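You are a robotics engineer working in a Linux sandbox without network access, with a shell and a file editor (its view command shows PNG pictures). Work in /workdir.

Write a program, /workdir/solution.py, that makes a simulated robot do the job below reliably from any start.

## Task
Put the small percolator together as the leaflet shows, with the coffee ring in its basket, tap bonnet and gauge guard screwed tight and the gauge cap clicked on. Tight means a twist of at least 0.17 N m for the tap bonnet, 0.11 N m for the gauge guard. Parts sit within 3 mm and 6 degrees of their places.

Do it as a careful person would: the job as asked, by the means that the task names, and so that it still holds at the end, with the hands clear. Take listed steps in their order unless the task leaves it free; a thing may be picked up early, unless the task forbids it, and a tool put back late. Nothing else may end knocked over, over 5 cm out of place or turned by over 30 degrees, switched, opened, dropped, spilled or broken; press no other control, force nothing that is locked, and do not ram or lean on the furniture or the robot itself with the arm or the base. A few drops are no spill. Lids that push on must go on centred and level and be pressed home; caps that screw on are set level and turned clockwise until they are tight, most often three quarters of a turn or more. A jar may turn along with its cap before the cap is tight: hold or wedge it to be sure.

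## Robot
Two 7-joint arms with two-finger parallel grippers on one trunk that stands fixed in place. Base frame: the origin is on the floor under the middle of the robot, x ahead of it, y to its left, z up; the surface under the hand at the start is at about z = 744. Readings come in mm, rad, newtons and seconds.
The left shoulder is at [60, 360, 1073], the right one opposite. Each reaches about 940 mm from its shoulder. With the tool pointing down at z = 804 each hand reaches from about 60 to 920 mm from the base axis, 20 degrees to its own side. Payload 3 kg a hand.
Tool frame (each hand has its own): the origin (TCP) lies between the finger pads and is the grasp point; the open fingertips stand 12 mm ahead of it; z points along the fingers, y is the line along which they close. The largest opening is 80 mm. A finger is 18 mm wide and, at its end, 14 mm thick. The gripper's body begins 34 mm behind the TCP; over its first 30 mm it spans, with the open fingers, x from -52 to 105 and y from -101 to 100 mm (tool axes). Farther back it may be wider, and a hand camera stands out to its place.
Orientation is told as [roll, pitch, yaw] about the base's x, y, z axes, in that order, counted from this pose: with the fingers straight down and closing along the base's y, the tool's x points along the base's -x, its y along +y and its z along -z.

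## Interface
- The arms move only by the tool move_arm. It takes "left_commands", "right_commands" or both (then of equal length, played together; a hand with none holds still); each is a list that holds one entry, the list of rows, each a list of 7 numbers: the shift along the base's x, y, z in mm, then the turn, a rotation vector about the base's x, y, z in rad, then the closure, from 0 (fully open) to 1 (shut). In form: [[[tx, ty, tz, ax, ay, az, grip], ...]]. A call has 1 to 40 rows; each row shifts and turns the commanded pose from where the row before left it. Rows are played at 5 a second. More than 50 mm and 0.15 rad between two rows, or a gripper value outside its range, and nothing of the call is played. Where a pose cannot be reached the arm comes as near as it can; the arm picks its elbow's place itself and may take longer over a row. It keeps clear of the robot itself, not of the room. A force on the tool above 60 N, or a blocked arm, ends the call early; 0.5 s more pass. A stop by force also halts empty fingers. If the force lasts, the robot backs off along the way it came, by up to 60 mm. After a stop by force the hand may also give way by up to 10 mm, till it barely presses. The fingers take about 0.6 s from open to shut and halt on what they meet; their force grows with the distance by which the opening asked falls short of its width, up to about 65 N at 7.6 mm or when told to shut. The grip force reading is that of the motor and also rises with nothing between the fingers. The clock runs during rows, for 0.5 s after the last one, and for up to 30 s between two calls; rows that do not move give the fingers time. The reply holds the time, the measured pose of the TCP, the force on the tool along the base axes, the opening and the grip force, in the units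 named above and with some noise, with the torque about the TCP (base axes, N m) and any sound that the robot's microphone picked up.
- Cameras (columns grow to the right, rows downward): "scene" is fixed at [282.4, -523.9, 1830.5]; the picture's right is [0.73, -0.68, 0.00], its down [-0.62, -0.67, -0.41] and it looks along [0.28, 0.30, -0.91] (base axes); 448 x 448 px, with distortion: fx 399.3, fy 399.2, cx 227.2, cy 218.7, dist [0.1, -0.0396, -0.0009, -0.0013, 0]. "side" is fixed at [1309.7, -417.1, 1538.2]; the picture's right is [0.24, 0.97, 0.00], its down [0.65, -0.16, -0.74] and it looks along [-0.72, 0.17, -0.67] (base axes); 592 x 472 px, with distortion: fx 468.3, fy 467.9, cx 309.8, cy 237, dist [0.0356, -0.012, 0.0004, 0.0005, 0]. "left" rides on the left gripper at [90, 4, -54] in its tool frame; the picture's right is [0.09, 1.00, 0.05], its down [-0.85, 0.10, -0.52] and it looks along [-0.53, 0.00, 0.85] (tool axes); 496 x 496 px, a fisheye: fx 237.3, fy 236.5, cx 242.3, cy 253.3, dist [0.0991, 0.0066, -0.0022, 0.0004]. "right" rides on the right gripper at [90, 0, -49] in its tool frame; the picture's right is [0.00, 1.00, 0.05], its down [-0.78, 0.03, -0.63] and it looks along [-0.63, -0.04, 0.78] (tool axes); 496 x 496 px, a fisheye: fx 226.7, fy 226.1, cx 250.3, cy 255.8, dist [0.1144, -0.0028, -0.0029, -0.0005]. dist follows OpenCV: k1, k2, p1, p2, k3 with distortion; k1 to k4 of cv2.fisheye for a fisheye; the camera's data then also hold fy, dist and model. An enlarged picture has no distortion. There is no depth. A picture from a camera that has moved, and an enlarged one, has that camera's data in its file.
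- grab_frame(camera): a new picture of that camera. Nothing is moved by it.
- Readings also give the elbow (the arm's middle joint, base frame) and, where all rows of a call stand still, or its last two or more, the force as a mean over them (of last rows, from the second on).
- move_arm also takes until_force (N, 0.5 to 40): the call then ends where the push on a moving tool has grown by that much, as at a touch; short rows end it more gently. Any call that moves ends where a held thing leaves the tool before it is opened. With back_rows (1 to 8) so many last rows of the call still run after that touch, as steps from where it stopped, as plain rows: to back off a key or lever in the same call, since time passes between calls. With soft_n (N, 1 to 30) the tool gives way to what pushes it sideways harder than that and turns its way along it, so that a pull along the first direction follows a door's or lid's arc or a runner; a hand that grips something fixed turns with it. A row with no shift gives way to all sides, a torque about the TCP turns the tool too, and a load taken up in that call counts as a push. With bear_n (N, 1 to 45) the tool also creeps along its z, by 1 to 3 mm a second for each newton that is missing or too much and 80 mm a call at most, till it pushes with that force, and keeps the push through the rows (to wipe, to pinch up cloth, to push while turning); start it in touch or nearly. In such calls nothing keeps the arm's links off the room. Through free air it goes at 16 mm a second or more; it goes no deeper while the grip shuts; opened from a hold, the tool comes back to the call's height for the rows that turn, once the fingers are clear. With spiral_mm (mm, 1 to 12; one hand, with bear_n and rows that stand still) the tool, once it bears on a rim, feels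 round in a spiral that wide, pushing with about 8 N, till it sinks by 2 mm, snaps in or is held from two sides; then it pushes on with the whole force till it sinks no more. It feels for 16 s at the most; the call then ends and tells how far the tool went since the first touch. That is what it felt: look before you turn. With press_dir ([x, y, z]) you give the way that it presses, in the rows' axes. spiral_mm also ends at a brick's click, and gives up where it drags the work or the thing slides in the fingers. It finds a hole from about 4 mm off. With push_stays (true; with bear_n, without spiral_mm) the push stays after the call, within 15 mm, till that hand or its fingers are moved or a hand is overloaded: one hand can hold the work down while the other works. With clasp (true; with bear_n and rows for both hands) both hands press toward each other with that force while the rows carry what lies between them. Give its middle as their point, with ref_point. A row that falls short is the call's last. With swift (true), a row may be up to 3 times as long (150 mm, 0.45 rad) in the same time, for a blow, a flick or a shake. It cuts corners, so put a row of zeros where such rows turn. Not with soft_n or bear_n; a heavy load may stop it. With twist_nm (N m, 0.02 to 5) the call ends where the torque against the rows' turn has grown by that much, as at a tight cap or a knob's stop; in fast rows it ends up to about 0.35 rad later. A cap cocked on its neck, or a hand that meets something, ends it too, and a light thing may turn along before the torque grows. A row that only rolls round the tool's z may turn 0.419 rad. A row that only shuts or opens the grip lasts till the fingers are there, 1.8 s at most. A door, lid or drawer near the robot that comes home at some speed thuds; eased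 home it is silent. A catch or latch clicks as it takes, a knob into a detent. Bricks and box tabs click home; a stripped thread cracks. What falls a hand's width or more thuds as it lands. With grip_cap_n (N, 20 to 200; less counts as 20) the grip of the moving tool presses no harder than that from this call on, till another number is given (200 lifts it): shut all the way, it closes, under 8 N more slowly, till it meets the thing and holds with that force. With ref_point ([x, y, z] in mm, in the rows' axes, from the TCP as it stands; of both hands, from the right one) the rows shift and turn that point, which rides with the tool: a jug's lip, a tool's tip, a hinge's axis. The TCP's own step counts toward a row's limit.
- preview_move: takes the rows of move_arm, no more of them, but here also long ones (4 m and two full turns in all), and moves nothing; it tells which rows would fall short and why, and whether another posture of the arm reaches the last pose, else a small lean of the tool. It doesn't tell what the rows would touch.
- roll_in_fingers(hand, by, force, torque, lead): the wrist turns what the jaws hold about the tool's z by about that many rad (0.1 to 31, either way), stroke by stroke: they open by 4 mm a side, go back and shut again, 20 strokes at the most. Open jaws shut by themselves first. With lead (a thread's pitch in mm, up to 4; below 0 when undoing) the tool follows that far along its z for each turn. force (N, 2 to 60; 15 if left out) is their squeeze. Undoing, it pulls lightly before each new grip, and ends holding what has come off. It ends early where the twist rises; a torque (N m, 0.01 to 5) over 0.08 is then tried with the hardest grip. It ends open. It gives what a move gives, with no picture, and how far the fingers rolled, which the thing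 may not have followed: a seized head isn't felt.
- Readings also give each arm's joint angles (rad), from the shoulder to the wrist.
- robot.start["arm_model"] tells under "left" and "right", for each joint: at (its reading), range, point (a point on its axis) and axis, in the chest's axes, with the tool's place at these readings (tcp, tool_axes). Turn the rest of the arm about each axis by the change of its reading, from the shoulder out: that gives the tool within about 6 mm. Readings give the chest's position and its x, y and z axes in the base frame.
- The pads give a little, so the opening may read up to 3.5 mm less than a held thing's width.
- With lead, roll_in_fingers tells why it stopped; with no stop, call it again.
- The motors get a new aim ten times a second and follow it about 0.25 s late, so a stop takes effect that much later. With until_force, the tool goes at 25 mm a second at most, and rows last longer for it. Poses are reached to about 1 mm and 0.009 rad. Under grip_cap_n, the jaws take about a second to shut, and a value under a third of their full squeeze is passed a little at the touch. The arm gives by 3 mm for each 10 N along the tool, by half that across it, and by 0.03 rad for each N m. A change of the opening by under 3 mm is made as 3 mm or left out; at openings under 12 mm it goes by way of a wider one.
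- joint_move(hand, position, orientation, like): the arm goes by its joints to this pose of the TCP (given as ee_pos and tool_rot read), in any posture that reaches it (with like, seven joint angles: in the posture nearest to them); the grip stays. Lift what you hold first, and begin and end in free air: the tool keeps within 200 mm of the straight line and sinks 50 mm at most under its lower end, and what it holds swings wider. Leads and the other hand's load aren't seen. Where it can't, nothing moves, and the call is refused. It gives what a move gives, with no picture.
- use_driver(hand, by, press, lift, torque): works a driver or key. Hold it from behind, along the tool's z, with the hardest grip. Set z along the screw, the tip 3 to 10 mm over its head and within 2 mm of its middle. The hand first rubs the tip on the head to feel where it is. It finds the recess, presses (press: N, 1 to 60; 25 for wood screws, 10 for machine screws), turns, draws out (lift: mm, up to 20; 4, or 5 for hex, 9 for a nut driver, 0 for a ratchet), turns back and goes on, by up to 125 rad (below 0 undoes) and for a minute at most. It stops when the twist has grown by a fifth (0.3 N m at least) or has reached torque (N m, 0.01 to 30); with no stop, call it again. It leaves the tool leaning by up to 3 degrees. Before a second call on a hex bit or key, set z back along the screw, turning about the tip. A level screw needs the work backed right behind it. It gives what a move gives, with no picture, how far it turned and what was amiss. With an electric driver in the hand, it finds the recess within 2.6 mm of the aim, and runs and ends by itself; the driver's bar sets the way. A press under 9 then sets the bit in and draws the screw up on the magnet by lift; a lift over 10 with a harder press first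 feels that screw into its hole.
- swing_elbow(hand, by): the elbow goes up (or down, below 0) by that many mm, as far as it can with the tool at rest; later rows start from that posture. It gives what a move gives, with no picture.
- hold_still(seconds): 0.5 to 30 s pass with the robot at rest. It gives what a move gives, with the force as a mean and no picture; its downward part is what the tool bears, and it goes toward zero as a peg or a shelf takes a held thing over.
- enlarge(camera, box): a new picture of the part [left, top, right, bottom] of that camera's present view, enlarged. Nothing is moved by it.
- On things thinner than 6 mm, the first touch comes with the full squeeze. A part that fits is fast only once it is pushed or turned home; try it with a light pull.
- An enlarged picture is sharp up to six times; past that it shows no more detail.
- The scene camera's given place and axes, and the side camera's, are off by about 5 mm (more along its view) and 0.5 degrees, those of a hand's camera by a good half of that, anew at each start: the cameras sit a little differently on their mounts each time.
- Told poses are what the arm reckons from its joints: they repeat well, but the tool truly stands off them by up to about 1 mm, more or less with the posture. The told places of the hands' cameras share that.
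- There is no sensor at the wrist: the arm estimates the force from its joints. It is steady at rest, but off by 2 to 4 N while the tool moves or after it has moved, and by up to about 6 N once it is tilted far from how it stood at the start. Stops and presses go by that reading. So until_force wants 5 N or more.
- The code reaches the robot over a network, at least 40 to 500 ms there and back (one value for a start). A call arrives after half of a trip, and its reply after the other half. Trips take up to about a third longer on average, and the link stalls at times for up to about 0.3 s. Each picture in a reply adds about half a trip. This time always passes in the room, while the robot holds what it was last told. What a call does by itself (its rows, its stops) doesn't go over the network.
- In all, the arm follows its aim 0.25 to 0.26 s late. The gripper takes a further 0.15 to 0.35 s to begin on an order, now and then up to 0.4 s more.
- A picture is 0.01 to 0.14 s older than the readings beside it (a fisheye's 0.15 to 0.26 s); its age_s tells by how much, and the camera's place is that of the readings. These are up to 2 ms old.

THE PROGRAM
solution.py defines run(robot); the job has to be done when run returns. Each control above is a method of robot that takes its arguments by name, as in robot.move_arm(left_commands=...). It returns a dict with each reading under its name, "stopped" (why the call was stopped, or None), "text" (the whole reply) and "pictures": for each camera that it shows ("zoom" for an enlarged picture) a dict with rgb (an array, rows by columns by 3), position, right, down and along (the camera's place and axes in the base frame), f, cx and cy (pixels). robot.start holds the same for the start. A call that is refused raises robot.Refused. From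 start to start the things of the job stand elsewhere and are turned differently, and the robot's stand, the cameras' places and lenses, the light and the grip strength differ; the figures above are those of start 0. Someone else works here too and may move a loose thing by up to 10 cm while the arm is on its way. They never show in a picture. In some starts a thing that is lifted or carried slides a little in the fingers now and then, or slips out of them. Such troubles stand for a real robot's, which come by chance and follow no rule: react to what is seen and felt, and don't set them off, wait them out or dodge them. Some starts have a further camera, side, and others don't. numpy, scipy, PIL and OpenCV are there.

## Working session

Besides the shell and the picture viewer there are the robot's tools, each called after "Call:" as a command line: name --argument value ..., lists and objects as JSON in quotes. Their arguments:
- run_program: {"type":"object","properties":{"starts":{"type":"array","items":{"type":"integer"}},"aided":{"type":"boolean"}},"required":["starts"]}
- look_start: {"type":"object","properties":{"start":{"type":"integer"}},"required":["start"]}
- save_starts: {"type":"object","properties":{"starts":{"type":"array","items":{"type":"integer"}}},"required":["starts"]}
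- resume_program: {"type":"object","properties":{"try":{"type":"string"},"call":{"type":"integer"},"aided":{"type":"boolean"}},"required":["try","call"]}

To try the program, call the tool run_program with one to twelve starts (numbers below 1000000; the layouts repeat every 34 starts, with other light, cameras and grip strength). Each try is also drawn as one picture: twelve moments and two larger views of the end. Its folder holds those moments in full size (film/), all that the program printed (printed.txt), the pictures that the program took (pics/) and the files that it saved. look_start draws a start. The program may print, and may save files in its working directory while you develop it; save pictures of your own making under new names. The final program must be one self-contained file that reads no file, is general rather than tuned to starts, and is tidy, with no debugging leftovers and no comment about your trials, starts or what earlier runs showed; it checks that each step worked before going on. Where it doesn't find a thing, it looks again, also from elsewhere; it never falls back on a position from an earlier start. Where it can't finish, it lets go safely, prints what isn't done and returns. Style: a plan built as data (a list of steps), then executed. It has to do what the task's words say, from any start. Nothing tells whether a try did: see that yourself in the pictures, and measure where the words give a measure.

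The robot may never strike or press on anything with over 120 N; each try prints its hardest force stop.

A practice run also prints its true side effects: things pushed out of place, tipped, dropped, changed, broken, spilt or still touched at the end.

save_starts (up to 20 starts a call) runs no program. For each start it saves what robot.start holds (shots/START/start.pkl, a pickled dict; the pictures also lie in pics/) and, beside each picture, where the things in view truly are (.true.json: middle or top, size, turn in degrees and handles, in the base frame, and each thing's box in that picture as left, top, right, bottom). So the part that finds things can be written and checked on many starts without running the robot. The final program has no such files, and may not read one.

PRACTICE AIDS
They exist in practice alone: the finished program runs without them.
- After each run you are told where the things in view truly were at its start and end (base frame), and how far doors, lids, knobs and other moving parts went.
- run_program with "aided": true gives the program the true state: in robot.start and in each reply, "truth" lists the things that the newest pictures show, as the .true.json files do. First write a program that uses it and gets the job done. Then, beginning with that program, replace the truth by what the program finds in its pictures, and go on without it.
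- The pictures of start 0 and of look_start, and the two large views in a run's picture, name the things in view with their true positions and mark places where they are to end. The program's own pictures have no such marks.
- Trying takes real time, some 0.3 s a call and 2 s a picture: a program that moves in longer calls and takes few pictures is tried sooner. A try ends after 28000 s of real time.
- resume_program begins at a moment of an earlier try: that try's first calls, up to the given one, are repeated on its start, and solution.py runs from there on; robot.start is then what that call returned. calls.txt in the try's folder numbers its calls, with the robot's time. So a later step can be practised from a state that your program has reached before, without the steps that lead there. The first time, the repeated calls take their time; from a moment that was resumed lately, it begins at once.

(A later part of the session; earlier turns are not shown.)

Call:
resume_program --try "020_start54" --call 104

```text
start 54: the program ran to its end; ended at 176 s after 11 calls; force stops 0; side effects: none; picture: runs/021_start54/film.png
truly, at the start (base frame, mm): pump stem middle [767.0, 5.0, 818.0], turned 159.0 degrees; stem spring middle [704.0, 0.0, 751.0], turned 7.0 degrees; coffee basket middle [742.0, 160.0, 767.0], turned -171.0 degrees; coffee filter ring middle [591.0, -448.0, 752.0], turned 141.0 degrees; spreader plate middle [612.0, 49.0, 751.0], turned -66.0 degrees; percolator lid middle [676.0, -586.0, 766.0], turned 54.0 degrees; tap seat cup middle [597.0, 242.0, 758.0], turned 1.0 degrees; tap spring middle [522.0, -58.0, 746.0], turned -129.0 degrees; sight tube middle [693.0, -453.0, 806.0], turned 10.0 degrees; tap bonnet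 middle [555.0, 154.0, 771.0], turned 178.0 degrees; gauge guard middle [768.0, -447.0, 805.0], turned 48.0 degrees; gauge cap middle [520.0, -542.0, 755.0], turned -56.0 degrees; small percolator middle [656.0, -179.0, 851.0], turned -141.0 degrees; basket tray middle [673.0, 87.0, 745.0], turned -88.0 degrees; lid tray middle [647.0, -521.0, 751.0], turned -104.0 degrees
truly, at the end (base frame, mm): pump stem middle [767.0, 5.0, 818.0], turned 159.0 degrees; stem spring middle [704.0, 0.0, 751.0], turned 7.0 degrees; coffee basket middle [742.0, 160.0, 767.0], turned -171.0 degrees; coffee filter ring middle [591.0, -448.0, 752.0], turned 141.0 degrees; spreader plate middle [612.0, 49.0, 751.0], turned -66.0 degrees; percolator lid middle [674.0, -198.0, 979.0], turned 55.0 degrees; tap seat cup middle [594.0, -94.0, 832.0], turned 4.0 degrees; tap spring middle [522.0, -58.0, 746.0], turned -129.0 degrees; sight tube middle [693.0, -453.0, 806.0], turned 10.0 degrees; tap bonnet middle [555.0, 154.0, 771.0], turned 178.0 degrees; gauge guard middle [768.0, -447.0, 805.0], turned 48.0 degrees; gauge cap middle [520.0, -542.0, 755.0], turned -56.0 degrees; small percolator middle [657.0, -175.0, 851.0], turned -142.0 degrees; basket tray middle [673.0, 87.0, 745.0], turned -88.0 degrees; percolator leaflet middle [1016.0, -4.0, 871.0], turned -90.0 degrees; lid tray middle [647.0, -521.0, 751.0], turned -104.0 degrees
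ee_pos=[592.9, -93.5, 856.6] left_ft_force=[-9.8, 6.9, 35.6] left_finger_gap=3.5 right_ee_pos=[674.3, -197.0, 1015.3] right_ft_force=[-1.2, 0.3, 21.7]
    []
bear None | left_ee_pos=[593.0, -93.5, 856.6] left_ft_force=[-9.9, 6.9, 35.8] left_finger_gap=3.5 right_ee_pos=[674.3, -197.0, 1015.3] right_ft_force=[-1.5, 0.1, 22.1]
    ["left joints allow a turn about the tool's z of: [4.538, -2.618]"]
still None | left_ee_pos=[593.0, -93.5, 856.6] left_ft_force=[-9.6, 6.7, 35.5] left_finger_gap=3.5 right_ee_pos=[674.3, -197.0, 1015.3] right_ft_force=[-1.3, 0.3, 21.9]
    []
zero None | left_ee_pos=[593.0, -93.5, 856.6] left_ft_force=[-9.6, 6.7, 35.6] left_finger_gap=3.5 right_ee_pos=[674.3, -197.0, 1015.3] right_ft_force=[-1.2, 0.3, 22.0]
    ["left joints allow a turn about the tool's z of: [4.538, -2.618]"]
open None | left_ee_pos=[593.2, -93.5, 856.5] left_ft_force=[0.7, -0.4, -0.8] left_finger_gap=15.6 right_ee_pos=[674.8, -197.4, 1015.2] right_ft_force=[-4.3, -0.5, 22.6]
    ["left joints allow a turn about the tool's z of: [4.538, -2.618]"]
up None | left_ee_pos=[592.2, -92.6, 851.4] left_ft_force=[-0.5, -0.9, 8.2] left_finger_gap=15.6 right_ee_pos=[674.8, -197.4, 1015.2] right_ft_force=[-3.9, -0.8, 22.5]
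    ["left joints allow a turn about the tool's z of: [4.538, -2.618]"]
up None | left_ee_pos=[591.6, -92.6, 856.8] left_ft_force=[0.5, -0.7, -2.8] left_finger_gap=15.6 right_ee_pos=[674.8, -197.4, 1015.2] right_ft_force=[-4.3, -0.3, 22.8]
    ["left joints allow a turn about the tool's z of: [4.538, -2.618]"]
up None | left_ee_pos=[591.8, -92.8, 867.7] left_ft_force=[0.3, -1.3, -1.2] left_finger_gap=15.6 right_ee_pos=[674.8, -197.4, 1015.2] right_ft_force=[-4.1, -0.2, 22.4]
    ["left joints allow a turn about the tool's z of: [4.538, -2.618]"]
rup None | left_ee_pos=[592.7, -92.7, 867.0] left_ft_force=[-1.8, -1.1, -1.5] left_finger_gap=15.6 right_ee_pos=[674.2, -198.2, 1015.0] right_ft_force=[-0.2, 0.1, 1.2]
    ["right joints allow a turn about the tool's z of: [2.094, -4.189]"]
rup None | left_ee_pos=[592.8, -92.8, 866.9] left_ft_force=[-1.9, -1.1, -1.5] left_finger_gap=15.6 right_ee_pos=[673.7, -198.3, 1026.0] right_ft_force=[-1.1, 0.7, -2.1]
    ["right joints allow a turn about the tool's z of: [2.094, -4.189]"]
rup None | left_ee_pos=[592.8, -92.8, 866.9] left_ft_force=[-1.9, -1.1, -1.4] left_finger_gap=15.6 right_ee_pos=[673.6, -198.1, 1038.9] right_ft_force=[1.5, -0.3, 1.0]
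    ["right joints allow a turn about the tool's z of: [2.094, -4.189]"]
```

```bash
cd /workdir && grep "STEP\|TROUBLE\|BLOCK\|NOT\|FIND\|pressed\|lowered\| off\|RELAY\|>" runs/020_start43/log.txt | cut -c1-150 | head -70
```

```text
   0    0 STEP survey
  47   51 FIND bonnet [651.88 -48.43 735.02] 300
  50   60 STEP fit lid
  70  101   lowered to 218.86 floor 215.0 off [ 0.01 -0.1 ] F [-1.1 -2.5  5.4]
  72  104   pressed 18 to 218.83 F [-5.  -2.7 17. ] gap 32.5
  74  107   pressed 28 to 218.73 F [-5.9 -3.2 27.4] gap 32.3
  76  110   pressed 36 to 218.73 F [-8.6 -2.9 35.6] gap 32.3
  81  115   off [-0.52  0.33  0.26] 0.57
  81  115 STEP fit seat cup
 102  152    > move_arm stopped in row 13 (right hand): the force on the tool changed by as much as was asked; the commanded pose now 
 102  152   lowered to 92.77 floor 71.5 off [0.39 0.36] F [-0.2 -2.9  2.1]
 104  156   pressed 16 to 86.14 F [-3.6 -3.2 12.6] gap 4.8
 106  159   pressed 22 to 76.93 F [-8.3 -4.4 16.3] gap 4.6
 108  162   pressed 26 to 66.37 F [-7.3 -4.  20.2] gap 4.4
 112  166   off [-0.1  -0.26  1.03] 0.28
 112  166 STEP fit tap spring
 112  166  plan right RELAY [-70.  -7.   8.] [-15.  -7.   8.] 10.97
 120  182  plan right RELAY [-70.  -7.   8.] [-45.  -7.   8.] 8.02
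 131  208    > move_arm stopped in row 10 (right hand): the force on the tool changed by as much as was asked; the commanded pose now 
 158  246    > move_arm stopped in row 13 (right hand): the force on the tool changed by as much as was asked; the commanded pose now 
 158  246   lowered to 109.52 floor 96.07 off [ 0.06 -0.01] F [-1.6  0.2  0.8]
 159  246   BLOCKED 109.56
 167  256    > move_arm stopped in row 13 (right hand): the force on the tool changed by as much as was asked; the commanded pose now 
 167  256   lowered to 109.44 floor 96.05 off [ 0.43 -0.34] F [ 1.1 -2.5  0.2]
 168  256   BLOCKED 109.48
 176  265    > move_arm stopped in row 13 (right hand): the force on the tool changed by as much as was asked; the commanded pose now 
 176  265   lowered to 109.34 floor 96.02 off [-0.38  0.28] F [-0.7 -1.8  0.4]
 177  265   BLOCKED 109.37
 185  274    > move_arm stopped in row 11 (right hand): the force on the tool changed by as much as was asked; the commanded pose now 
 185  274   lowered to 109.2 floor 95.99 off [0.   0.19] F [-1.3 -4.1  1.7]
 186  274   BLOCKED 109.23
 194  284    > move_arm stopped in row 13 (right hand): the force on the tool changed by as much as was asked; the commanded pose now 
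 194  284   lowered to 109.8 floor 95.98 off [-0.2   0.26] F [-1.9 -1.4 -0.6]
 195  284   BLOCKED 109.84
 203  294    > move_arm stopped in row 14 (right hand): the force on the tool changed by as much as was asked; the commanded pose now 
 203  294   lowered to 107.63 floor 96.02 off [ 1.08 -0.6 ] F [-1.1 -4.3  1.5]
 204  294   BLOCKED 107.65
 205  296   TROUBLE the tap spring did not go in
 238  342    > move_arm stopped in row 13 (right hand): the force on the tool changed by as much as was asked; the commanded pose now 
 238  342   lowered to 108.81 floor 96.7 off [ 0.45 -0.2 ] F [-0.5 -1.   1.2]
 239  342   BLOCKED 108.76
 247  353    > move_arm stopped in row 19 (right hand): the force on the tool changed by as much as was asked; the commanded pose now 
 247  353   lowered to 98.36 floor 96.48 off [-0.9  -0.44] F [-0.9 -1.9  1.7]
 251  357   off [0.06 0.56 1.47] 0.29
 251  357 STEP fit bonnet
 251  357  plan right RELAY [86.  0. -8.] [90.  0.  3.] 4.35
 259  374  plan right RELAY [85.  0. -8.] [90.  0.  4.] 1.12
 293  438    > move_arm stopped in row 17 (right hand): the force on the tool changed by as much as was asked; the commanded pose now 
 293  438   lowered to 101.59 floor 90.9 off [-0.41 -0.09] F [-1.7 -1.4  1.5]
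 294  438   BLOCKED 101.72
 302  452    > move_arm stopped in row 16 (right hand): the force on the tool changed by as much as was asked; the commanded pose now 
 302  452   lowered to 102.49 floor 90.9 off [-0.68 -0.16] F [-1.4 -1.4  1.5]
 303  452   BLOCKED 102.51
 311  461    > move_arm stopped in row 11 (right hand): the force on the tool changed by as much as was asked; the commanded pose now 
 311  461   lowered to 111.6 floor 90.9 off [-0.06 -0.11] F [-0.9 -1.4  0.1]
 312  461   BLOCKED 111.65
 320  474    > move_arm stopped in row 18 (right hand): the force on the tool changed by as much as was asked; the commanded pose now 
 320  474   lowered to 101.01 floor 90.93 off [-0.5  -0.97] F [-0.3 -1.9  1.9]
 321  474   BLOCKED 101.06
 322  477   TROUBLE the bonnet cannot reach its place as it lies in the fingers
 350  518   TROUBLE the pot is not where it was
 375  558   TROUBLE the pot is not where it was
 401  598   TROUBLE the pot is not where it was
 426  640   TROUBLE the bonnet is not seen in the fingers
 442  662 FIND bonnet [ 470.4  -640.21  753.58] 180.0
 460  696   TROUBLE the pot is not where it was
 483  734   TROUBLE the pot is not where it was
 506  773   TROUBLE the pot is not where it was
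 529  811   TROUBLE the pot is not where it was
```

```bash
cd /workdir && awk '/STEP screw bonnet/,0' runs/020_start37/log.txt | grep -v "suspect\|examine\|travel\|centre" | cut -c1-130 | sed 's/  */ /g' | head -150
```

```text
 242 414 STEP screw bonnet 0.17
 245 423 TRUE [ 0.62 -0.61 94. ] tilt 0 yaw 104.0 pot [ 669.7 -297.51 746. ] -139.0
 247 428 TRUE [ 0.62 -0.61 94. ] tilt 0 yaw 104.0 pot [ 669.7 -297.51 746. ] -139.0
 249 434 stroke 50 grip 0 F [-0.4 0.8 0. ] T 0.24 twist -0.03
 250 434 TRUE [-0.13 0.05 94. ] tilt 0 yaw 53.0 pot [ 669.7 -297.51 746. ] -139.0
 252 437 TRUE [-0.13 0.05 94. ] tilt 0 yaw 53.0 pot [ 669.7 -297.51 746. ] -139.0
 255 444 stroke 50 grip 0 F [-0.7 0.2 0. ] T 0.09 twist -0.03
 258 451 stroke 50 grip 0 F [-0.5 0.4 0.1] T 0.04 twist -0.04
 261 458 stroke 50 grip 0 F [-0.2 -0.2 0.1] T 0.09 twist -0.01
 262 458 TRUE [-0.13 0.05 93. ] tilt 0 yaw -97.0 pot [ 669.7 -297.51 746. ] -139.0
 264 460 TRUE [-0.13 0.05 93. ] tilt 0 yaw -97.0 pot [ 669.7 -297.51 746. ] -139.0
 267 467 stroke 50 grip 0 F [-0.2 0. 0.1] T 0.04 twist -0.03
 270 475 stroke 50 grip 0 F [-0.8 -0.6 0. ] T 0.25 twist -0.03
 273 482 stroke 50 grip 0 F [-0.6 -0.4 0. ] T 0.25 twist -0.01
 274 482 TRUE [ 0.52 0.8 93. ] tilt 0 yaw 113.0 pot [ 669.7 -297.51 746. ] -139.0
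 276 484 TRUE [ 0.52 0.8 93. ] tilt 0 yaw 113.0 pot [ 669.7 -297.51 746. ] -139.0
 279 493 stroke 50 grip 0 F [-2.1 -0.1 -1. ] T 0.09 twist -0.19
 282 500 stroke 50 grip 0 F [-0.1 -0.4 0.1] T -0.02 twist -0.04
 285 507 stroke 50 grip 0 F [-1.7 -0.8 0.1] T 0.09 twist -0.03
 286 507 TRUE [ 0.62 -0.61 92. ] tilt 0 yaw -37.0 pot [ 668.7 -298.51 746. ] -139.0
 288 509 TRUE [ 0.62 -0.61 92. ] tilt 0 yaw -37.0 pot [ 668.7 -298.51 746. ] -139.0
 291 516 stroke 50 grip 0 F [ 0. -2.8 -0.4] T 0.16 twist -0.05
 294 523 stroke 50 grip 0 F [-1.3 -0.6 0.1] T 0.1 twist -0.04
 297 530 stroke 50 grip 0 F [-1.1 -0.5 0. ] T 0.15 twist -0.02
 298 530 TRUE [ 0.62 -0.61 91. ] tilt 0 yaw 173.0 pot [ 668.7 -298.51 746. ] -139.0
 300 533 TRUE [ 0.62 -0.61 91. ] tilt 0 yaw 173.0 pot [ 668.7 -298.51 746. ] -139.0
 303 540 stroke 50 grip 0 F [-0.4 0.4 0. ] T 0.11 twist -0.03
 306 547 stroke 50 grip 0 F [-0.5 0.1 0. ] T 0.16 twist -0.03
 309 554 stroke 50 grip 0 F [-0.3 -0.3 0. ] T -0.03 twist -0.05
 310 554 TRUE [ 0.62 -0.61 91. ] tilt 0 yaw 23.0 pot [ 668.7 -298.51 746. ] -139.0
 312 556 TRUE [ 0.62 -0.61 91. ] tilt 0 yaw 23.0 pot [ 668.7 -298.51 746. ] -139.0
 315 564 stroke 50 grip 0 F [-0.2 -0.3 -0.1] T 0.11 twist -0.03
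 318 570 stroke 50 grip 0 F [-1.6 -0.9 0.1] T 0.05 twist -0.03
 321 577 stroke 50 grip 0 F [-1.7 -1.1 0.2] T 0.12 twist -0.06
 322 577 TRUE [ 0.62 -0.61 90. ] tilt 0 yaw -128.0 pot [ 668.7 -298.51 746. ] -139.0
 324 580 TRUE [ 0.62 -0.61 90. ] tilt 0 yaw -128.0 pot [ 668.7 -298.51 746. ] -139.0
 327 588 stroke 50 grip 0 F [-2.7 0.1 -2.5] T 0.18 twist 0.03
 330 595 stroke 50 grip 0 F [-0.7 0.1 0. ] T 0.14 twist -0.02
 333 602 stroke 22 grip 32 F [-0.4 -0.6 0.1] T 0.25 twist 0.1
 334 602 TRUE [ 0.62 -0.61 90. ] tilt 0 yaw 109.0 pot [ 668.7 -298.51 746. ] -139.0
 336 604 TRUE [ 0.62 -0.61 90. ] tilt 0 yaw 109.0 pot [ 668.7 -298.51 746. ] -139.0
 339 612 stroke 22 grip 32 F [-3.6 3.7 0.3] T 0.21 twist 0.04
 340 612 TRUE [-0.02 0.42 89. ] tilt 0 yaw 104.0 pot [ 668.32 -297.83 746. ] -140.0
 342 614 TRUE [-0.02 0.42 89. ] tilt 0 yaw 104.0 pot [ 668.32 -297.83 746. ] -140.0
 345 621 stroke 22 grip 32 F [-0.8 2.7 -0.6] T 0.6 twist 0.49
 346 621 TRUE [-0.02 0.42 89. ] tilt 0 yaw 104.0 pot [ 668.32 -297.83 746. ] -140.0
 348 624 TRUE [-0.02 0.42 89. ] tilt 0 yaw 104.0 pot [ 668.32 -297.83 746. ] -140.0
 351 632 stroke 22 grip 32 F [-3. 3.2 0.2] T 0.35 twist 0.34
 353 634 pot percolator m 0.53 s 0.68 d [-1.6 1.9 -0.1] lean 0.0 err [-2.5 -1. 0.6] #160
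 354 634 pot percolator m 0.62 s 0.24 d [0.8 0.3 0.4] lean 0.0 err [-1.7 -0.7 1. ] #161
 354 634 inspect bonnet m 0.69 s 1.00 d [ 0.4 -0.2 -0.4] lean 0.5 err [-0.8 0.5 0.6] #162
 354 634 off [-0.43 -0.13 -0.37] 0.46
 354 634 TRUE [ 0.1 0.8 89. ] tilt 0 yaw 103.0 pot [ 668.94 -298.15 746. ] -141.0
 354 634 STEP fit gauge guard
 354 634 plan right direct [-45. 0. 0.] [-0. 0. -0.] 3.52
 357 641 refine lid tray m 0.94 s 0.83 d [-3.9 0.2 -0.2] lean 0.0 err [-1.5 0.5 -0.2] #163
 359 641 refine gauge guard m 0.91 s 1.00 d [ 0.3 -0.3 0.5] lean 0.0 err [-0.6 0.8 0.5] #166
 359 641 plan right direct [-45. 0. 0.] [-0. 0. -0.] 0.27
 361 646 at gauge guard m 0.85 s 1.00 d [ 0.2 0.1 -0.2] lean 0.0 err [-0.8 0.2 0.3] #167
 362 649 shut gap 20.5 miss [-0.06 -0.29 -0.5 ]
 363 649 held gauge guard m 0.81 s 1.00 d [ 0.1 -0.4 0. ] lean 0.4 err [-0.8 0.2 0.2] #168
 366 656 held gauge guard m 0.77 s 1.00 d [ 0.1 0. -0.1] lean 0.2 err [-0.7 0.3 0.1] #169
 368 656 pot percolator m 0.67 s 0.56 d [-0.5 0.5 0.2] lean 0.0 err [-1.8 0.2 1.2] #170
 370 658 held gauge guard m 0.80 s 1.00 d [-0. 0. 0.] lean 0.2 err [-0.3 -0.5 -0.3] #171
 370 658 pot percolator m 0.63 s 0.43 d [ 0.1 -0. -0.1] lean 0.0 err [-1.7 0.2 1.2] #172
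 371 662 > move_arm stopped in row 10 (right hand): the force on the tool changed by as much as was asked; the commanded pose 
 371 662 lowered to 86.56 floor 84.5 off [-0.59 -0.03] F [ 1.2 -2.1 2.9]
 372 662 held gauge guard m 0.77 s 1.00 d [ 0.1 0. -0.1] lean 0.2 err [-0.5 -0.6 0.1] #173
 372 662 TRUE [ 0.8 -0.71 87.5 ] tilt 0 yaw 53.0 pot [ 667.94 -298.15 746. ] -141.0
 375 666 pot percolator m 0.55 s 0.28 d [-0.2 -0.1 -0.7] lean 0.0 err [-0.9 0.4 0.5] #174
 375 666 inspect gauge guard m 0.82 s 1.00 d [-0.1 0.1 0.2] lean 0.1 err [-1. -0.4 0.2] #175
 375 666 off [0.16 0.01 0.22] 0.13
 375 666 TRUE [ 0.8 -0.71 87.5 ] tilt 0 yaw 53.0 pot [ 667.94 -298.15 746. ] -141.0
 375 666 STEP screw gauge guard 0.11
 378 672 TRUE [ 0.8 -0.71 87.5 ] tilt 0 yaw 53.0 pot [ 667.94 -298.15 746. ] -141.0
 380 675 TRUE [ 0.8 -0.71 87.5 ] tilt 0 yaw 53.0 pot [ 667.94 -298.15 746. ] -141.0
 382 684 stroke 85 grip 0 F [-1.7 -1.1 0.5] T 0.18 twist -0.04
 383 684 TRUE [ 0.8 -0.71 86.5 ] tilt 0 yaw -31.0 pot [ 667.94 -298.15 746. ] -141.0
 385 687 TRUE [ 0.8 -0.71 86.5 ] tilt 0 yaw -31.0 pot [ 667.94 -298.15 746. ] -141.0
 388 695 stroke 85 grip 0 F [ 0. 0. -0.3] T 0.21 twist 0.01
 391 703 stroke 85 grip 0 F [-0.5 -0.6 -0.1] T 0.15 twist -0.01
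 394 711 stroke 85 grip 0 F [-1.1 -0.7 -0.1] T 0.12 twist -0.03
 395 711 TRUE [ 1.61 -0.93 85.5 ] tilt 0 yaw 72.0 pot [ 668.32 -297.83 746. ] -140.0
 397 714 TRUE [ 1.61 -0.93 85.5 ] tilt 0 yaw 72.0 pot [ 668.32 -297.83 746. ] -140.0
 400 722 stroke 85 grip 0 F [-2.5 3.1 -0.2] T 0.19 twist -0.05
 401 722 TRUE [ 0.84 -0.29 85.5 ] tilt 0 yaw -13.0 pot [ 668.32 -297.83 746. ] -140.0
 403 724 TRUE [ 0.84 -0.29 85.5 ] tilt 0 yaw -13.0 pot [ 668.32 -297.83 746. ] -140.0
 406 732 stroke 85 grip 0 F [-0.5 -0.4 -0.1] T 0.16 twist -0.02
 409 740 stroke 85 grip 0 F [-0.8 -0.1 0. ] T 0.21 twist -0.02
 410 740 TRUE [ 0.84 -0.29 84.5 ] tilt 0 yaw 174.0 pot [ 668.32 -298.83 746. ] -140.0
 412 743 TRUE [ 0.84 -0.29 84.5 ] tilt 0 yaw 174.0 pot [ 668.32 -298.83 746. ] -140.0
 415 751 stroke 85 grip 0 F [-1. -0.5 0.1] T 0.0 twist -0.01
 418 760 stroke 85 grip 0 F [-0.6 -0.9 0.6] T 0.19 twist 0.07
 421 769 stroke 85 grip 0 F [-0.7 -1.1 0. ] T 0.23 twist 0.04
 422 769 TRUE [ 2.42 -1.16 83.5 ] tilt 0 yaw -85.0 pot [ 668.7 -299.51 746. ] -139.0
 424 772 TRUE [ 2.42 -1.16 83.5 ] tilt 0 yaw -85.0 pot [ 668.7 -299.51 746. ] -139.0
 427 780 stroke 85 grip 0 F [-1.7 2.4 0.6] T 0.07 twist -0.02
 430 788 stroke 85 grip 0 F [-0.4 0.1 -0.3] T 0.15 twist 0.0
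 433 795 stroke 50 grip 0 F [-0.3 -0.2 0.1] T 0.18 twist -0.02
 434 795 TRUE [ 0.26 -0.6 82.5 ] tilt 0 yaw 56.0 pot [ 667.7 -299.51 746. ] -139.0
 436 798 TRUE [ 0.26 -0.6 82.5 ] tilt 0 yaw 56.0 pot [ 667.7 -299.51 746. ] -139.0
 439 805 stroke 22 grip 32 F [-5.5 3. 0.9] T 0.74 twist 0.6
 440 805 TRUE [ 1.67 -0.5 82.5 ] tilt 0 yaw 54.0 pot [ 668.7 -300.51 746. ] -139.0
 442 807 TRUE [ 1.67 -0.5 82.5 ] tilt 0 yaw 54.0 pot [ 668.7 -300.51 746. ] -139.0
 445 815 stroke 22 grip 32 F [-4.7 2.9 0. ] T 0.81 twist 0.6
 447 816 pot percolator m 0.58 s 0.51 d [-0.1 -0.5 1. ] lean 0.0 err [-1.6 0.4 1.5] #192
 448 816 pot percolator m 0.51 s 0.41 d [ 0.9 0.2 -1.2] lean 0.0 err [-0.7 0.6 0.3] #193
 448 816 inspect gauge guard m 0.81 s 1.00 d [-0.4 -0.1 0.3] lean 0.0 err [-0.5 -1.3 0.6] #194
 448 816 off [0.2 0.32 0.32] 0.0
 448 816 TRUE [ 1.67 -0.5 82.5 ] tilt 0 yaw 54.0 pot [ 669.7 -300.51 746. ] -139.0
 448 816 STEP fit sight tube
 448 816 plan right direct [15. 0. 0.] [15. 0. -0.] 3.28
 450 821 refine lid tray m 0.84 s 0.79 d [ 0.7 -1.3 0.4] lean 0.0 err [-0.8 -0.8 0.2] #195
 451 821 refine sight tube m 0.90 s 1.00 d [ 0.5 -1.5 0.3] lean 0.0 err [-0.4 -0.6 0.4] #196
 451 821 plan right direct [15. 0. 0.] [15. 0. -0.] 0.21
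 453 826 at sight tube m 0.81 s 1.00 d [ 0.2 0.1 -0. ] lean 0.0 err [-0.3 -0.4 0.4] #197
 454 829 shut gap 11.8 miss [-0.13 0.39 0.12]
 455 829 held sight tube m 0.76 s 1.00 d [ 0.1 0.3 -0.1] lean 0.3 err [-0.1 -0.6 0.3] #198
 458 834 held sight tube m 0.71 s 1.00 d [ 0.2 -0.1 -0.2] lean 0.1 err [ 0.3 -0.1 0.6] #199
 460 834 pot percolator m 0.58 s 0.42 d [-1. 0.5 -0.1] lean 0.0 err [-1.7 1.1 0.2] #200
 462 838 held sight tube m 0.73 s 1.00 d [ 0. -0. -0.1] lean 0.1 err [ 0.2 -0.6 -0.5] #201
 462 838 pot percolator m 0.47 s 0.38 d [-0.2 -0.1 1.2] lean 0.0 err [-1.9 1. 1.3] #202
 462 838 onto gauge guard m 0.68 s 1.00 d [ 0.5 -0.1 0. ] lean 0.0 err [-1.4 -0.7 1.6] #203
 464 850 lowered to 89.07 floor 88.0 off [ 0.46 -0.06] F [-0.7 -1.8 3.7]
 465 850 TRUE [ 1.57 0.91 90.5 ] tilt 0 yaw 68.0 pot [ 669.7 -300.51 746. ] -139.0
 468 853 pot percolator m 0.47 s 0.37 d [ 0.6 -0.2 -1.1] lean 0.0 err [-1.3 0.9 0.3] #204
 468 853 inspect sight tube m 0.70 s 0.27 d [-0.1 0. -0.5] lean 0.0 err [ 0.2 -0.1 -0.3] #205
 468 853 off [ 0.07 0.05 -0.48] 0.0
 468 853 TRUE [ 1.57 0.91 90.5 ] tilt 0 yaw 68.0 pot [ 669.7 -300.51 746. ] -139.0
 468 853 STEP fit gauge cap
 468 853 plan right direct [-0. 0. 0.] [-0. 0. -0.] 3.52
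 471 860 refine lid tray m 0.85 s 0.93 d [-1.7 0.3 -0.4] lean 0.0 err [-2.5 -0.4 -0.2] #206
 474 862 refine lid tray m 0.84 s 0.89 d [-2.1 -0.1 0.7] lean 0.0 err [-4.6 -0.5 0.5] #209
 475 862 refine gauge cap m 0.98 s 0.84 d [ 0.7 -0.1 -0.1] lean 0.0 err [ 0.4 -0.1 0.2] #210
 475 862 plan right direct [-0. 0. 0.] [-0. 0. -0.] 0.26
 477 868 at gauge cap m 0.94 s 0.84 d [-0.2 0.1 0.3] lean 0.0 err [ 0.2 -0. 0.5] #211
 478 871 shut gap 28.8 miss [-0.08 0.18 -0.31]
 479 871 held gauge cap m 0.86 s 0.83 d [-0.2 -0. -0.2] lean 0.2 err [ 0.5 -0. -0.8] #212
 482 877 held gauge cap m 0.82 s 1.00 d [ 0.1 -0. -0. ] lean 0.1 err [0.2 0.1 0. ] #213
 484 877 pot percolator m 0.50 s 0.49 d [-0.7 -0.2 0.7] lean 0.0 err [-2.1 0.3 0.9] #214
 486 880 held gauge cap m 0.74 s 1.00 d [ 0.1 -0. -0.1] lean 0.2 err [-0.1 -0.2 -0.8] #215
 486 880 pot percolator m 0.36 s 0.25 d [ 0.3 -0.1 -0.3] lean 0.0 err [-1.9 0.2 0.6] #216
 486 880 onto gauge guard m 0.75 s 0.72 d [ 0.6 0.5 -0.6] lean 0.0 err [-0.7 -0.7 0.7] #217
 487 886 lowered to 199.93 floor 198.49 off [ 0.45 -0.22] F [ 0.1 -0.9 3.3]
 488 886 held gauge cap m 0.85 s 1.00 d [-0. 0.1 0. ] lean 0.2 err [ 0.7 0.2 -0.5] #218
 488 886 TRUE [ 1.57 0.91 201. ] tilt 0 yaw 159.0 pot [ 669.7 -300.51 746. ] -139.0
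 488 886 brace False
 489 890 pressed 18 to 198.15 F [ 0.6 -1. 16.1] gap 28.6
 490 890 TRUE [ 1.67 -0.5 201. ] tilt 0 yaw 163.0 pot [ 669.7 -300.51 746. ] -139.0
 491 893 > move_arm None heard: snap
```

```bash
cd /workdir && grep -h heard runs/0[12]*/log.txt | cut -c1-120 | awk '{$1="";$2="";print}' | sort | uniq -c; awk '/STEP fit seat cup/,/STEP fit bonnet/' runs/020_start43/log.txt | grep -A200 "lowered to 92" | grep -v "suspect\|examine\|travel\|>" | cut -c1-130 | sed 's/  */ /g' | awk '$1<178 || $1>228'
```

```text
      2   > move_arm None heard: snap
      1   stop None foot [ 75.95 94.74 200.3 ] gap 28.3 gf 53.1 F [-6.4 -7.9 29.7] T [0.17 0.06 0.11] ['heard: snap',
 102 152 lowered to 92.77 floor 71.5 off [0.39 0.36] F [-0.2 -2.9 2.1]
 103 152 held seat cup m 0.58 s 0.93 d [-0.1 0.1 0. ] lean 0.4 err [-1.2 0. 0.6] #64
 103 152 TRUE [-0.67 0.33 93. ] tilt 0 yaw 65.0 pot [ 719.25 -348.67 734. ] -73.0
 103 152 brace None
 104 156 pressed 16 to 86.14 F [-3.6 -3.2 12.6] gap 4.8
 105 156 TRUE [-0.67 0.33 88. ] tilt 2 yaw 67.0 pot [ 718.25 -349.67 733. ] -73.0
 106 159 pressed 22 to 76.93 F [-8.3 -4.4 16.3] gap 4.6
 107 159 TRUE [-3.83 0.25 85. ] tilt 16 yaw 71.0 pot [ 711.25 -351.67 727. ] -73.0
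 108 162 pressed 26 to 66.37 F [-7.3 -4. 20.2] gap 4.4
 109 162 TRUE [-5.08 -0.41 76. ] tilt 20 yaw 74.0 pot [ 710.25 -351.67 726. ] -73.0
 112 166 pot percolator m 0.72 s 0.56 d [-0.6 0. 0. ] lean 0.0 err [-1.1 -0.6 0.6] #65
 112 166 inspect seat cup m 0.42 s 0.34 d [0. 0.3 1. ] lean 0.3 err [-1.9 -0.2 0.7] #66
 112 166 off [-0.1 -0.26 1.03] 0.28
 112 166 TRUE [-0.67 0.33 75. ] tilt 9 yaw 77.0 pot [ 719.25 -348.67 734. ] -73.0
 112 166 STEP fit tap spring
 112 166 plan right RELAY [-70. -7. 8.] [-15. -7. 8.] 10.97
 115 179 refine basket tray m 0.92 s 0.60 d [ 0.3 -1.2 -1.6] lean 0.0 err [-1.1 -0.2 -0.7] #67
 118 182 refine basket tray m 0.90 s 0.44 d [ 0.5 -1. 0.1] lean 0.0 err [-0.6 -1.1 -0.6] #70
 120 182 refine tap spring m 0.75 s 1.00 d [-0.1 -0.1 -0.5] lean 0.0 err [ 0.4 -0. -0.7] #73
 120 182 plan right RELAY [-70. -7. 8.] [-45. -7. 8.] 8.02
 122 194 at tap spring m 0.76 s 1.00 d [ 0.5 -0. -0.5] lean 0.0 err [ 0.7 0.3 -0.2] #74
 124 197 shut gap 14.1 miss [-0.27 -0.61 1.78]
 128 203 held tap spring m 0.62 s 1.00 d [ 0.4 -1.5 0.6] lean 6.3 err [ 1.3 -0.2 -0.7] #75
 130 205 held tap spring m 0.68 s 1.00 d [-0.1 -0.1 0.1] lean 0.1 err [ 1.2 0.7 -0.6] #76
 133 212 plan right direct [ 0. 0. 22.] [15. 0. 22.] 8.7
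 136 217 refine basket tray m 0.77 s 0.79 d [-1.6 2. 0.4] lean 0.0 err [-2.3 0.8 -0.2] #77
 141 220 refine basket tray m 0.77 s 0.61 d [ 1.6 -0.3 0.4] lean 0.0 err [-0.6 0.5 0.2] #84
 144 220 refine tap spring m 0.83 s 0.86 d [-0.1 -0. 0.1] lean 0.2 err [ 1.6 0.4 -1.2] #89
 144 220 plan right direct [ 0. 0. 22.] [15. 0. 22.] 5.87
 146 228 at tap spring m 0.81 s 0.94 d [-1. 0.1 0.8] lean 0.2 err [ 0.6 0.4 -0.4] #90
 148 232 shut gap 14.1 miss [-1.23 0.26 1.05]
 149 232 held tap spring m 0.65 s 0.91 d [-0.4 0. -0.2] lean 1.2 err [ 0.2 -0. -0.2] #91
 153 239 held tap spring m 0.74 s 1.00 d [ 0.2 -0.1 -0. ] lean 0.3 err [ 0.1 -0.3 0.3] #92
 155 239 pot percolator m 0.59 s 0.86 d [-0.2 0.3 -0. ] lean 0.0 err [-1.3 -0.3 0.6] #93
 157 242 held tap spring m 0.62 s 1.00 d [ 0.1 -0.1 -0.1] lean 0.6 err [ 0.4 -0.3 0.5] #94
 157 242 pot percolator m 0.65 s 0.54 d [ 0.1 -0.1 0. ] lean 0.0 err [-1.3 -0.5 0.7] #95
 157 242 onto seat cup m 0.45 s 0.49 d [0.6 0. 1.4] lean 0.7 err [-1.3 0. 2.1] #96
 158 246 lowered to 109.52 floor 96.07 off [ 0.06 -0.01] F [-1.6 0.2 0.8]
 159 246 held tap spring m 0.76 s 0.99 d [ 0. -0. 0.] lean 0.2 err [ 0.3 -0.1 -0.4] #97
 159 246 TRUE [ 1.25 -0.26 113. ] tilt 2 yaw 67.0 pot [ 719.25 -348.67 734. ] -73.0
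 159 246 BLOCKED 109.56
 162 249 held tap spring m 0.74 s 1.00 d [0.1 0. 0. ] lean 0.3 err [ 0.6 0.2 -0.3] #98
 164 249 pot percolator m 0.65 s 0.86 d [ 0.3 0. -0.2] lean 0.0 err [-0.9 -0.4 0.5] #99
 166 252 held tap spring m 0.62 s 1.00 d [ 0.1 -0. -0.1] lean 0.3 err [ 0.1 -0.5 0.3] #100
 166 252 pot percolator m 0.72 s 0.53 d [ 0.1 0. -0.1] lean 0.0 err [-0.9 -0.4 0.4] #101
 166 252 onto seat cup m 0.50 s 0.47 d [ 0.3 0.1 -0.1] lean 1.1 err [-0.6 0.2 1.7] #102
 167 256 lowered to 109.44 floor 96.05 off [ 0.43 -0.34] F [ 1.1 -2.5 0.2]
 168 256 held tap spring m 0.76 s 0.99 d [-0. -0. 0.] lean 0.5 err [ 0.4 -0.1 0.4] #103
 168 256 TRUE [ 1.25 -0.26 112. ] tilt 2 yaw 68.0 pot [ 719.25 -348.67 734. ] -73.0
 168 256 BLOCKED 109.48
 171 259 held tap spring m 0.68 s 1.00 d [0. 0. 0.] lean 0.2 err [ 0.5 -0.1 0.4] #104
 173 259 pot percolator m 0.64 s 0.86 d [-0.3 0. 0.2] lean 0.0 err [-1.1 -0.4 0.6] #105
 175 261 held tap spring m 0.62 s 1.00 d [ 0.1 -0. -0.1] lean 0.4 err [-0.2 0.3 -0.7] #106
 175 261 pot percolator m 0.65 s 0.53 d [ 0.4 -0. -0.5] lean 0.0 err [-0.7 -0.4 0.1] #107
 175 261 onto seat cup m 0.43 s 0.51 d [0.1 0. 0.4] lean 1.3 err [-1.4 0.2 1.8] #108
 176 265 lowered to 109.34 floor 96.02 off [-0.38 0.28] F [-0.7 -1.8 0.4]
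 177 265 held tap spring m 0.78 s 0.99 d [0. 0. 0.] lean 0.2 err [ 0.3 -0.3 0.2] #109
 177 265 TRUE [ -0.96 -0.63 112. ] tilt 1 yaw 67.0 pot [ 719.25 -348.67 734. ] -73.0
 177 265 BLOCKED 109.37
 233 336 held tap spring m 0.78 s 1.00 d [-0. -0. -0.] lean 0.0 err [-0.4 0.3 -0.1] #137
 235 336 pot percolator m 0.63 s 0.89 d [-0.5 -0.1 0.7] lean 0.0 err [-1.4 -0.3 0.9] #138
 237 338 held tap spring m 0.63 s 1.00 d [-0. -0. 0.] lean 0.0 err [ 0.1 -0.1 0.3] #139
 237 338 pot percolator m 0.70 s 0.50 d [ 0.3 -0.1 -0.5] lean 0.0 err [-1.1 -0.4 0.5] #140
 237 338 onto seat cup m 0.45 s 0.50 d [-0. -0.7 0.1] lean 1.9 err [-1.2 -0.3 2.7] #141
 238 342 lowered to 108.81 floor 96.7 off [ 0.45 -0.2 ] F [-0.5 -1. 1.2]
 239 342 held tap spring m 0.78 s 0.99 d [ 0.2 -0. -0. ] lean 0.0 err [ 0.3 0.1 -0.3] #142
 239 342 TRUE [ -0.37 1.29 112. ] tilt 2 yaw 82.0 pot [ 719.25 -348.67 734. ] -73.0
 239 342 BLOCKED 108.76
 242 345 held tap spring m 0.76 s 1.00 d [ 1.4 -0. -0.3] lean 0.0 err [ 1.6 0.3 -0.7] #143
 244 345 pot percolator m 0.61 s 0.90 d [-0.3 0.1 0.2] lean 0.0 err [-1.4 -0.3 0.7] #144
 246 348 held tap spring m 0.60 s 1.00 d [ 4.9 -0.2 -0.7] lean 0.0 err [ 6.7 -0.5 -0.6] #145
 246 348 pot percolator m 0.72 s 0.49 d [ 0.1 -0. -0.1] lean 0.0 err [-1.3 -0.3 0.6] #146
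 246 348 onto seat cup m 0.49 s 0.48 d [ 0.1 -0.2 -0.3] lean 2.1 err [-1.4 -0.4 2.5] #147
 247 353 lowered to 98.36 floor 96.48 off [-0.9 -0.44] F [-0.9 -1.9 1.7]
 248 353 held tap spring m 0.44 s 0.61 d [19.9 -0.1 -1.7] lean 0.0 err [26.8 -0. -2.2] #148
 248 353 TRUE [ 8.82 0.57 102. ] tilt 7 yaw 83.0 pot [ 719.25 -348.67 734. ] -73.0
 251 357 pot percolator m 0.65 s 0.43 d [ 0. -0.2 -0.1] lean 0.1 err [-1.3 -0.5 0.5] #149
 251 357 inspect tap spring m 0.33 s 0.64 d [ 0.1 -0.5 1.5] lean 0.3 err [ 6.2 0.8 -6. ] #150
 251 357 off [0.06 0.56 1.47] 0.29
 251 357 TRUE [ 7.57 -0.1 98. ] tilt 13 yaw 84.0 pot [ 719.25 -348.67 734. ] -73.0
 251 357 STEP fit bonnet
```

```bash
cd /workdir && cat > solution.py <<'E'
import numpy as np
def run(robot):
    def show(tag, r):
        T={t["name"]:t for t in robot.grab_frame(camera="right")["truth"]}
        c=T.get("tap seat cup",{}); p=T.get("small percolator",{})
        print(tag, r.get("stopped"), *[r.get("right_"+k) for k in ("ee_pos","ft_force","finger_gap")], r["right_ft_torque"][2], "cup",c.get("centre"),c.get("tilt"),c.get("yaw"),"pot",p.get("centre"),p.get("yaw"))
    show("still", robot.hold_still(seconds=0.5))
    def z(a): return [0,0,0,0,0,a,1]
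    cyc=[z(.13)]*2+[z(0)]+[z(-.13)]*4+[z(0)]+[z(.13)]*2
    show("half", robot.move_arm(right_commands=[[z(0)]*2+[z(.13)]*2], bear_n=6, press_dir=[0,0,-1], grip_cap_n=50))
    show("half", robot.move_arm(right_commands=[[z(-.13)]*2], bear_n=6, press_dir=[0,0,-1]))
    for f in (7,7,10,10,13):
        show("bear%d"%f, robot.move_arm(right_commands=[cyc*3], bear_n=f, press_dir=[0,0,-1]))
    show("half", robot.move_arm(right_commands=[[z(.13)]*2], bear_n=8, press_dir=[0,0,-1]))
    show("half", robot.move_arm(right_commands=[[z(-.13)]*2], bear_n=8, press_dir=[0,0,-1]))
E
```

```text
(no output)
```

Call:
resume_program --try "020_start43" --call 103 --aided true

```text
start 43: the program ran to its end; ended at 196 s after 20 calls; force stops 0; side effects: pc seat is still touched; picture: runs/022_start43/film.png
truly, at the start (base frame, mm): pump stem middle [731.0, -142.0, 813.0], turned -84.0 degrees; stem spring middle [673.0, -162.0, 746.0], turned -134.0 degrees; coffee basket middle [698.0, -7.0, 762.0], turned 90.0 degrees; coffee filter ring middle [507.0, -521.0, 747.0], turned -29.0 degrees; spreader plate middle [590.0, -106.0, 746.0], turned 1.0 degrees; percolator lid middle [563.0, -682.0, 761.0], turned 36.0 degrees; tap seat cup middle [714.0, -93.0, 757.0], turned 5.0 degrees; tap spring middle [745.0, -106.0, 745.0], turned 47.0 degrees; sight tube middle [605.0, -552.0, 801.0], turned -123.0 degrees; tap bonnet middle [568.0, 66.0, 754.0], turned 86.0 degrees; gauge guard middle [656.0, -565.0, 800.0], turned 162.0 degrees; gauge cap middle [410.0, -647.0, 750.0], turned 82.0 degrees; basket tray middle [652.0, -47.0, 740.0], turned -97.0 degrees; small percolator middle [692.0, -357.0, 846.0], turned -73.0 degrees
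truly, at the end (base frame, mm): pump stem middle [731.0, -142.0, 813.0], turned -84.0 degrees; stem spring middle [673.0, -162.0, 746.0], turned -134.0 degrees; coffee basket middle [698.0, -7.0, 762.0], turned 90.0 degrees; coffee filter ring middle [507.0, -521.0, 747.0], turned -29.0 degrees; spreader plate middle [590.0, -106.0, 746.0], turned 1.0 degrees; percolator lid middle [707.0, -353.0, 977.0], turned 35.0 degrees; tap seat cup middle [590.0, -388.0, 822.0], turned 71.0 degrees; tap spring middle [745.0, -106.0, 745.0], turned 47.0 degrees; sight tube middle [605.0, -552.0, 801.0], turned -123.0 degrees; tap bonnet middle [568.0, 66.0, 754.0], turned 86.0 degrees; gauge guard middle [656.0, -565.0, 800.0], turned 162.0 degrees; gauge cap middle [410.0, -647.0, 750.0], turned 82.0 degrees; small percolator middle [686.0, -359.0, 847.0], turned -73.0 degrees; lid tray middle [546.0, -608.0, 746.0], turned -120.0 degrees; basket tray middle [652.0, -47.0, 740.0], turned -97.0 degrees
still None [591.5, -387.2, 871.0] [0.0, -2.5, 2.5] 4.6 0.11 cup [595.0, -387.0, 846.0] 0 65.0 pot [692.0, -357.0, 846.0] -73.0
half None [591.4, -387.5, 869.7] [-0.4, -2.1, 2.8] 3.6 0.1 cup [594.0, -387.0, 845.0] 0 80.0 pot [692.0, -357.0, 846.0] -73.0
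half None [591.3, -387.2, 868.5] [-0.1, -2.0, 2.1] 3.8 0.03 cup [594.0, -387.0, 844.0] 0 67.0 pot [692.0, -357.0, 846.0] -73.0
bear7 None [591.2, -387.6, 858.4] [-0.3, -1.2, 6.2] 3.8 0.04 cup [594.0, -388.0, 834.0] 0 69.0 pot [692.0, -357.0, 846.0] -73.0
bear7 None [590.9, -387.8, 851.6] [-3.7, -4.4, 11.1] 3.1 0.08 cup [594.0, -388.0, 827.0] 0 63.0 pot [692.0, -357.0, 846.0] -73.0
bear10 None [591.8, -387.6, 852.2] [-0.9, -1.5, 8.7] 2.9 -0.01 cup [594.0, -388.0, 826.0] 0 64.0 pot [692.0, -357.0, 846.0] -73.0
bear10 None [591.9, -387.7, 852.2] [0.8, -3.3, 7.8] 2.9 0.05 cup [593.0, -388.0, 825.0] 1 65.0 pot [690.0, -358.0, 846.0] -73.0
bear13 None [591.1, -388.5, 849.8] [-1.1, -2.3, 11.5] 3.4 -0.04 cup [589.0, -388.0, 822.0] 3 66.0 pot [685.0, -359.0, 847.0] -73.0
half None [591.9, -387.8, 850.3] [-0.9, -3.9, 7.6] 2.9 0.06 cup [590.0, -388.0, 822.0] 3 73.0 pot [686.0, -359.0, 847.0] -73.0
half None [591.7, -388.2, 850.1] [-0.6, -4.7, 7.0] 3.8 0.27 cup [590.0, -388.0, 822.0] 3 71.0 pot [686.0, -359.0, 847.0] -73.0
```

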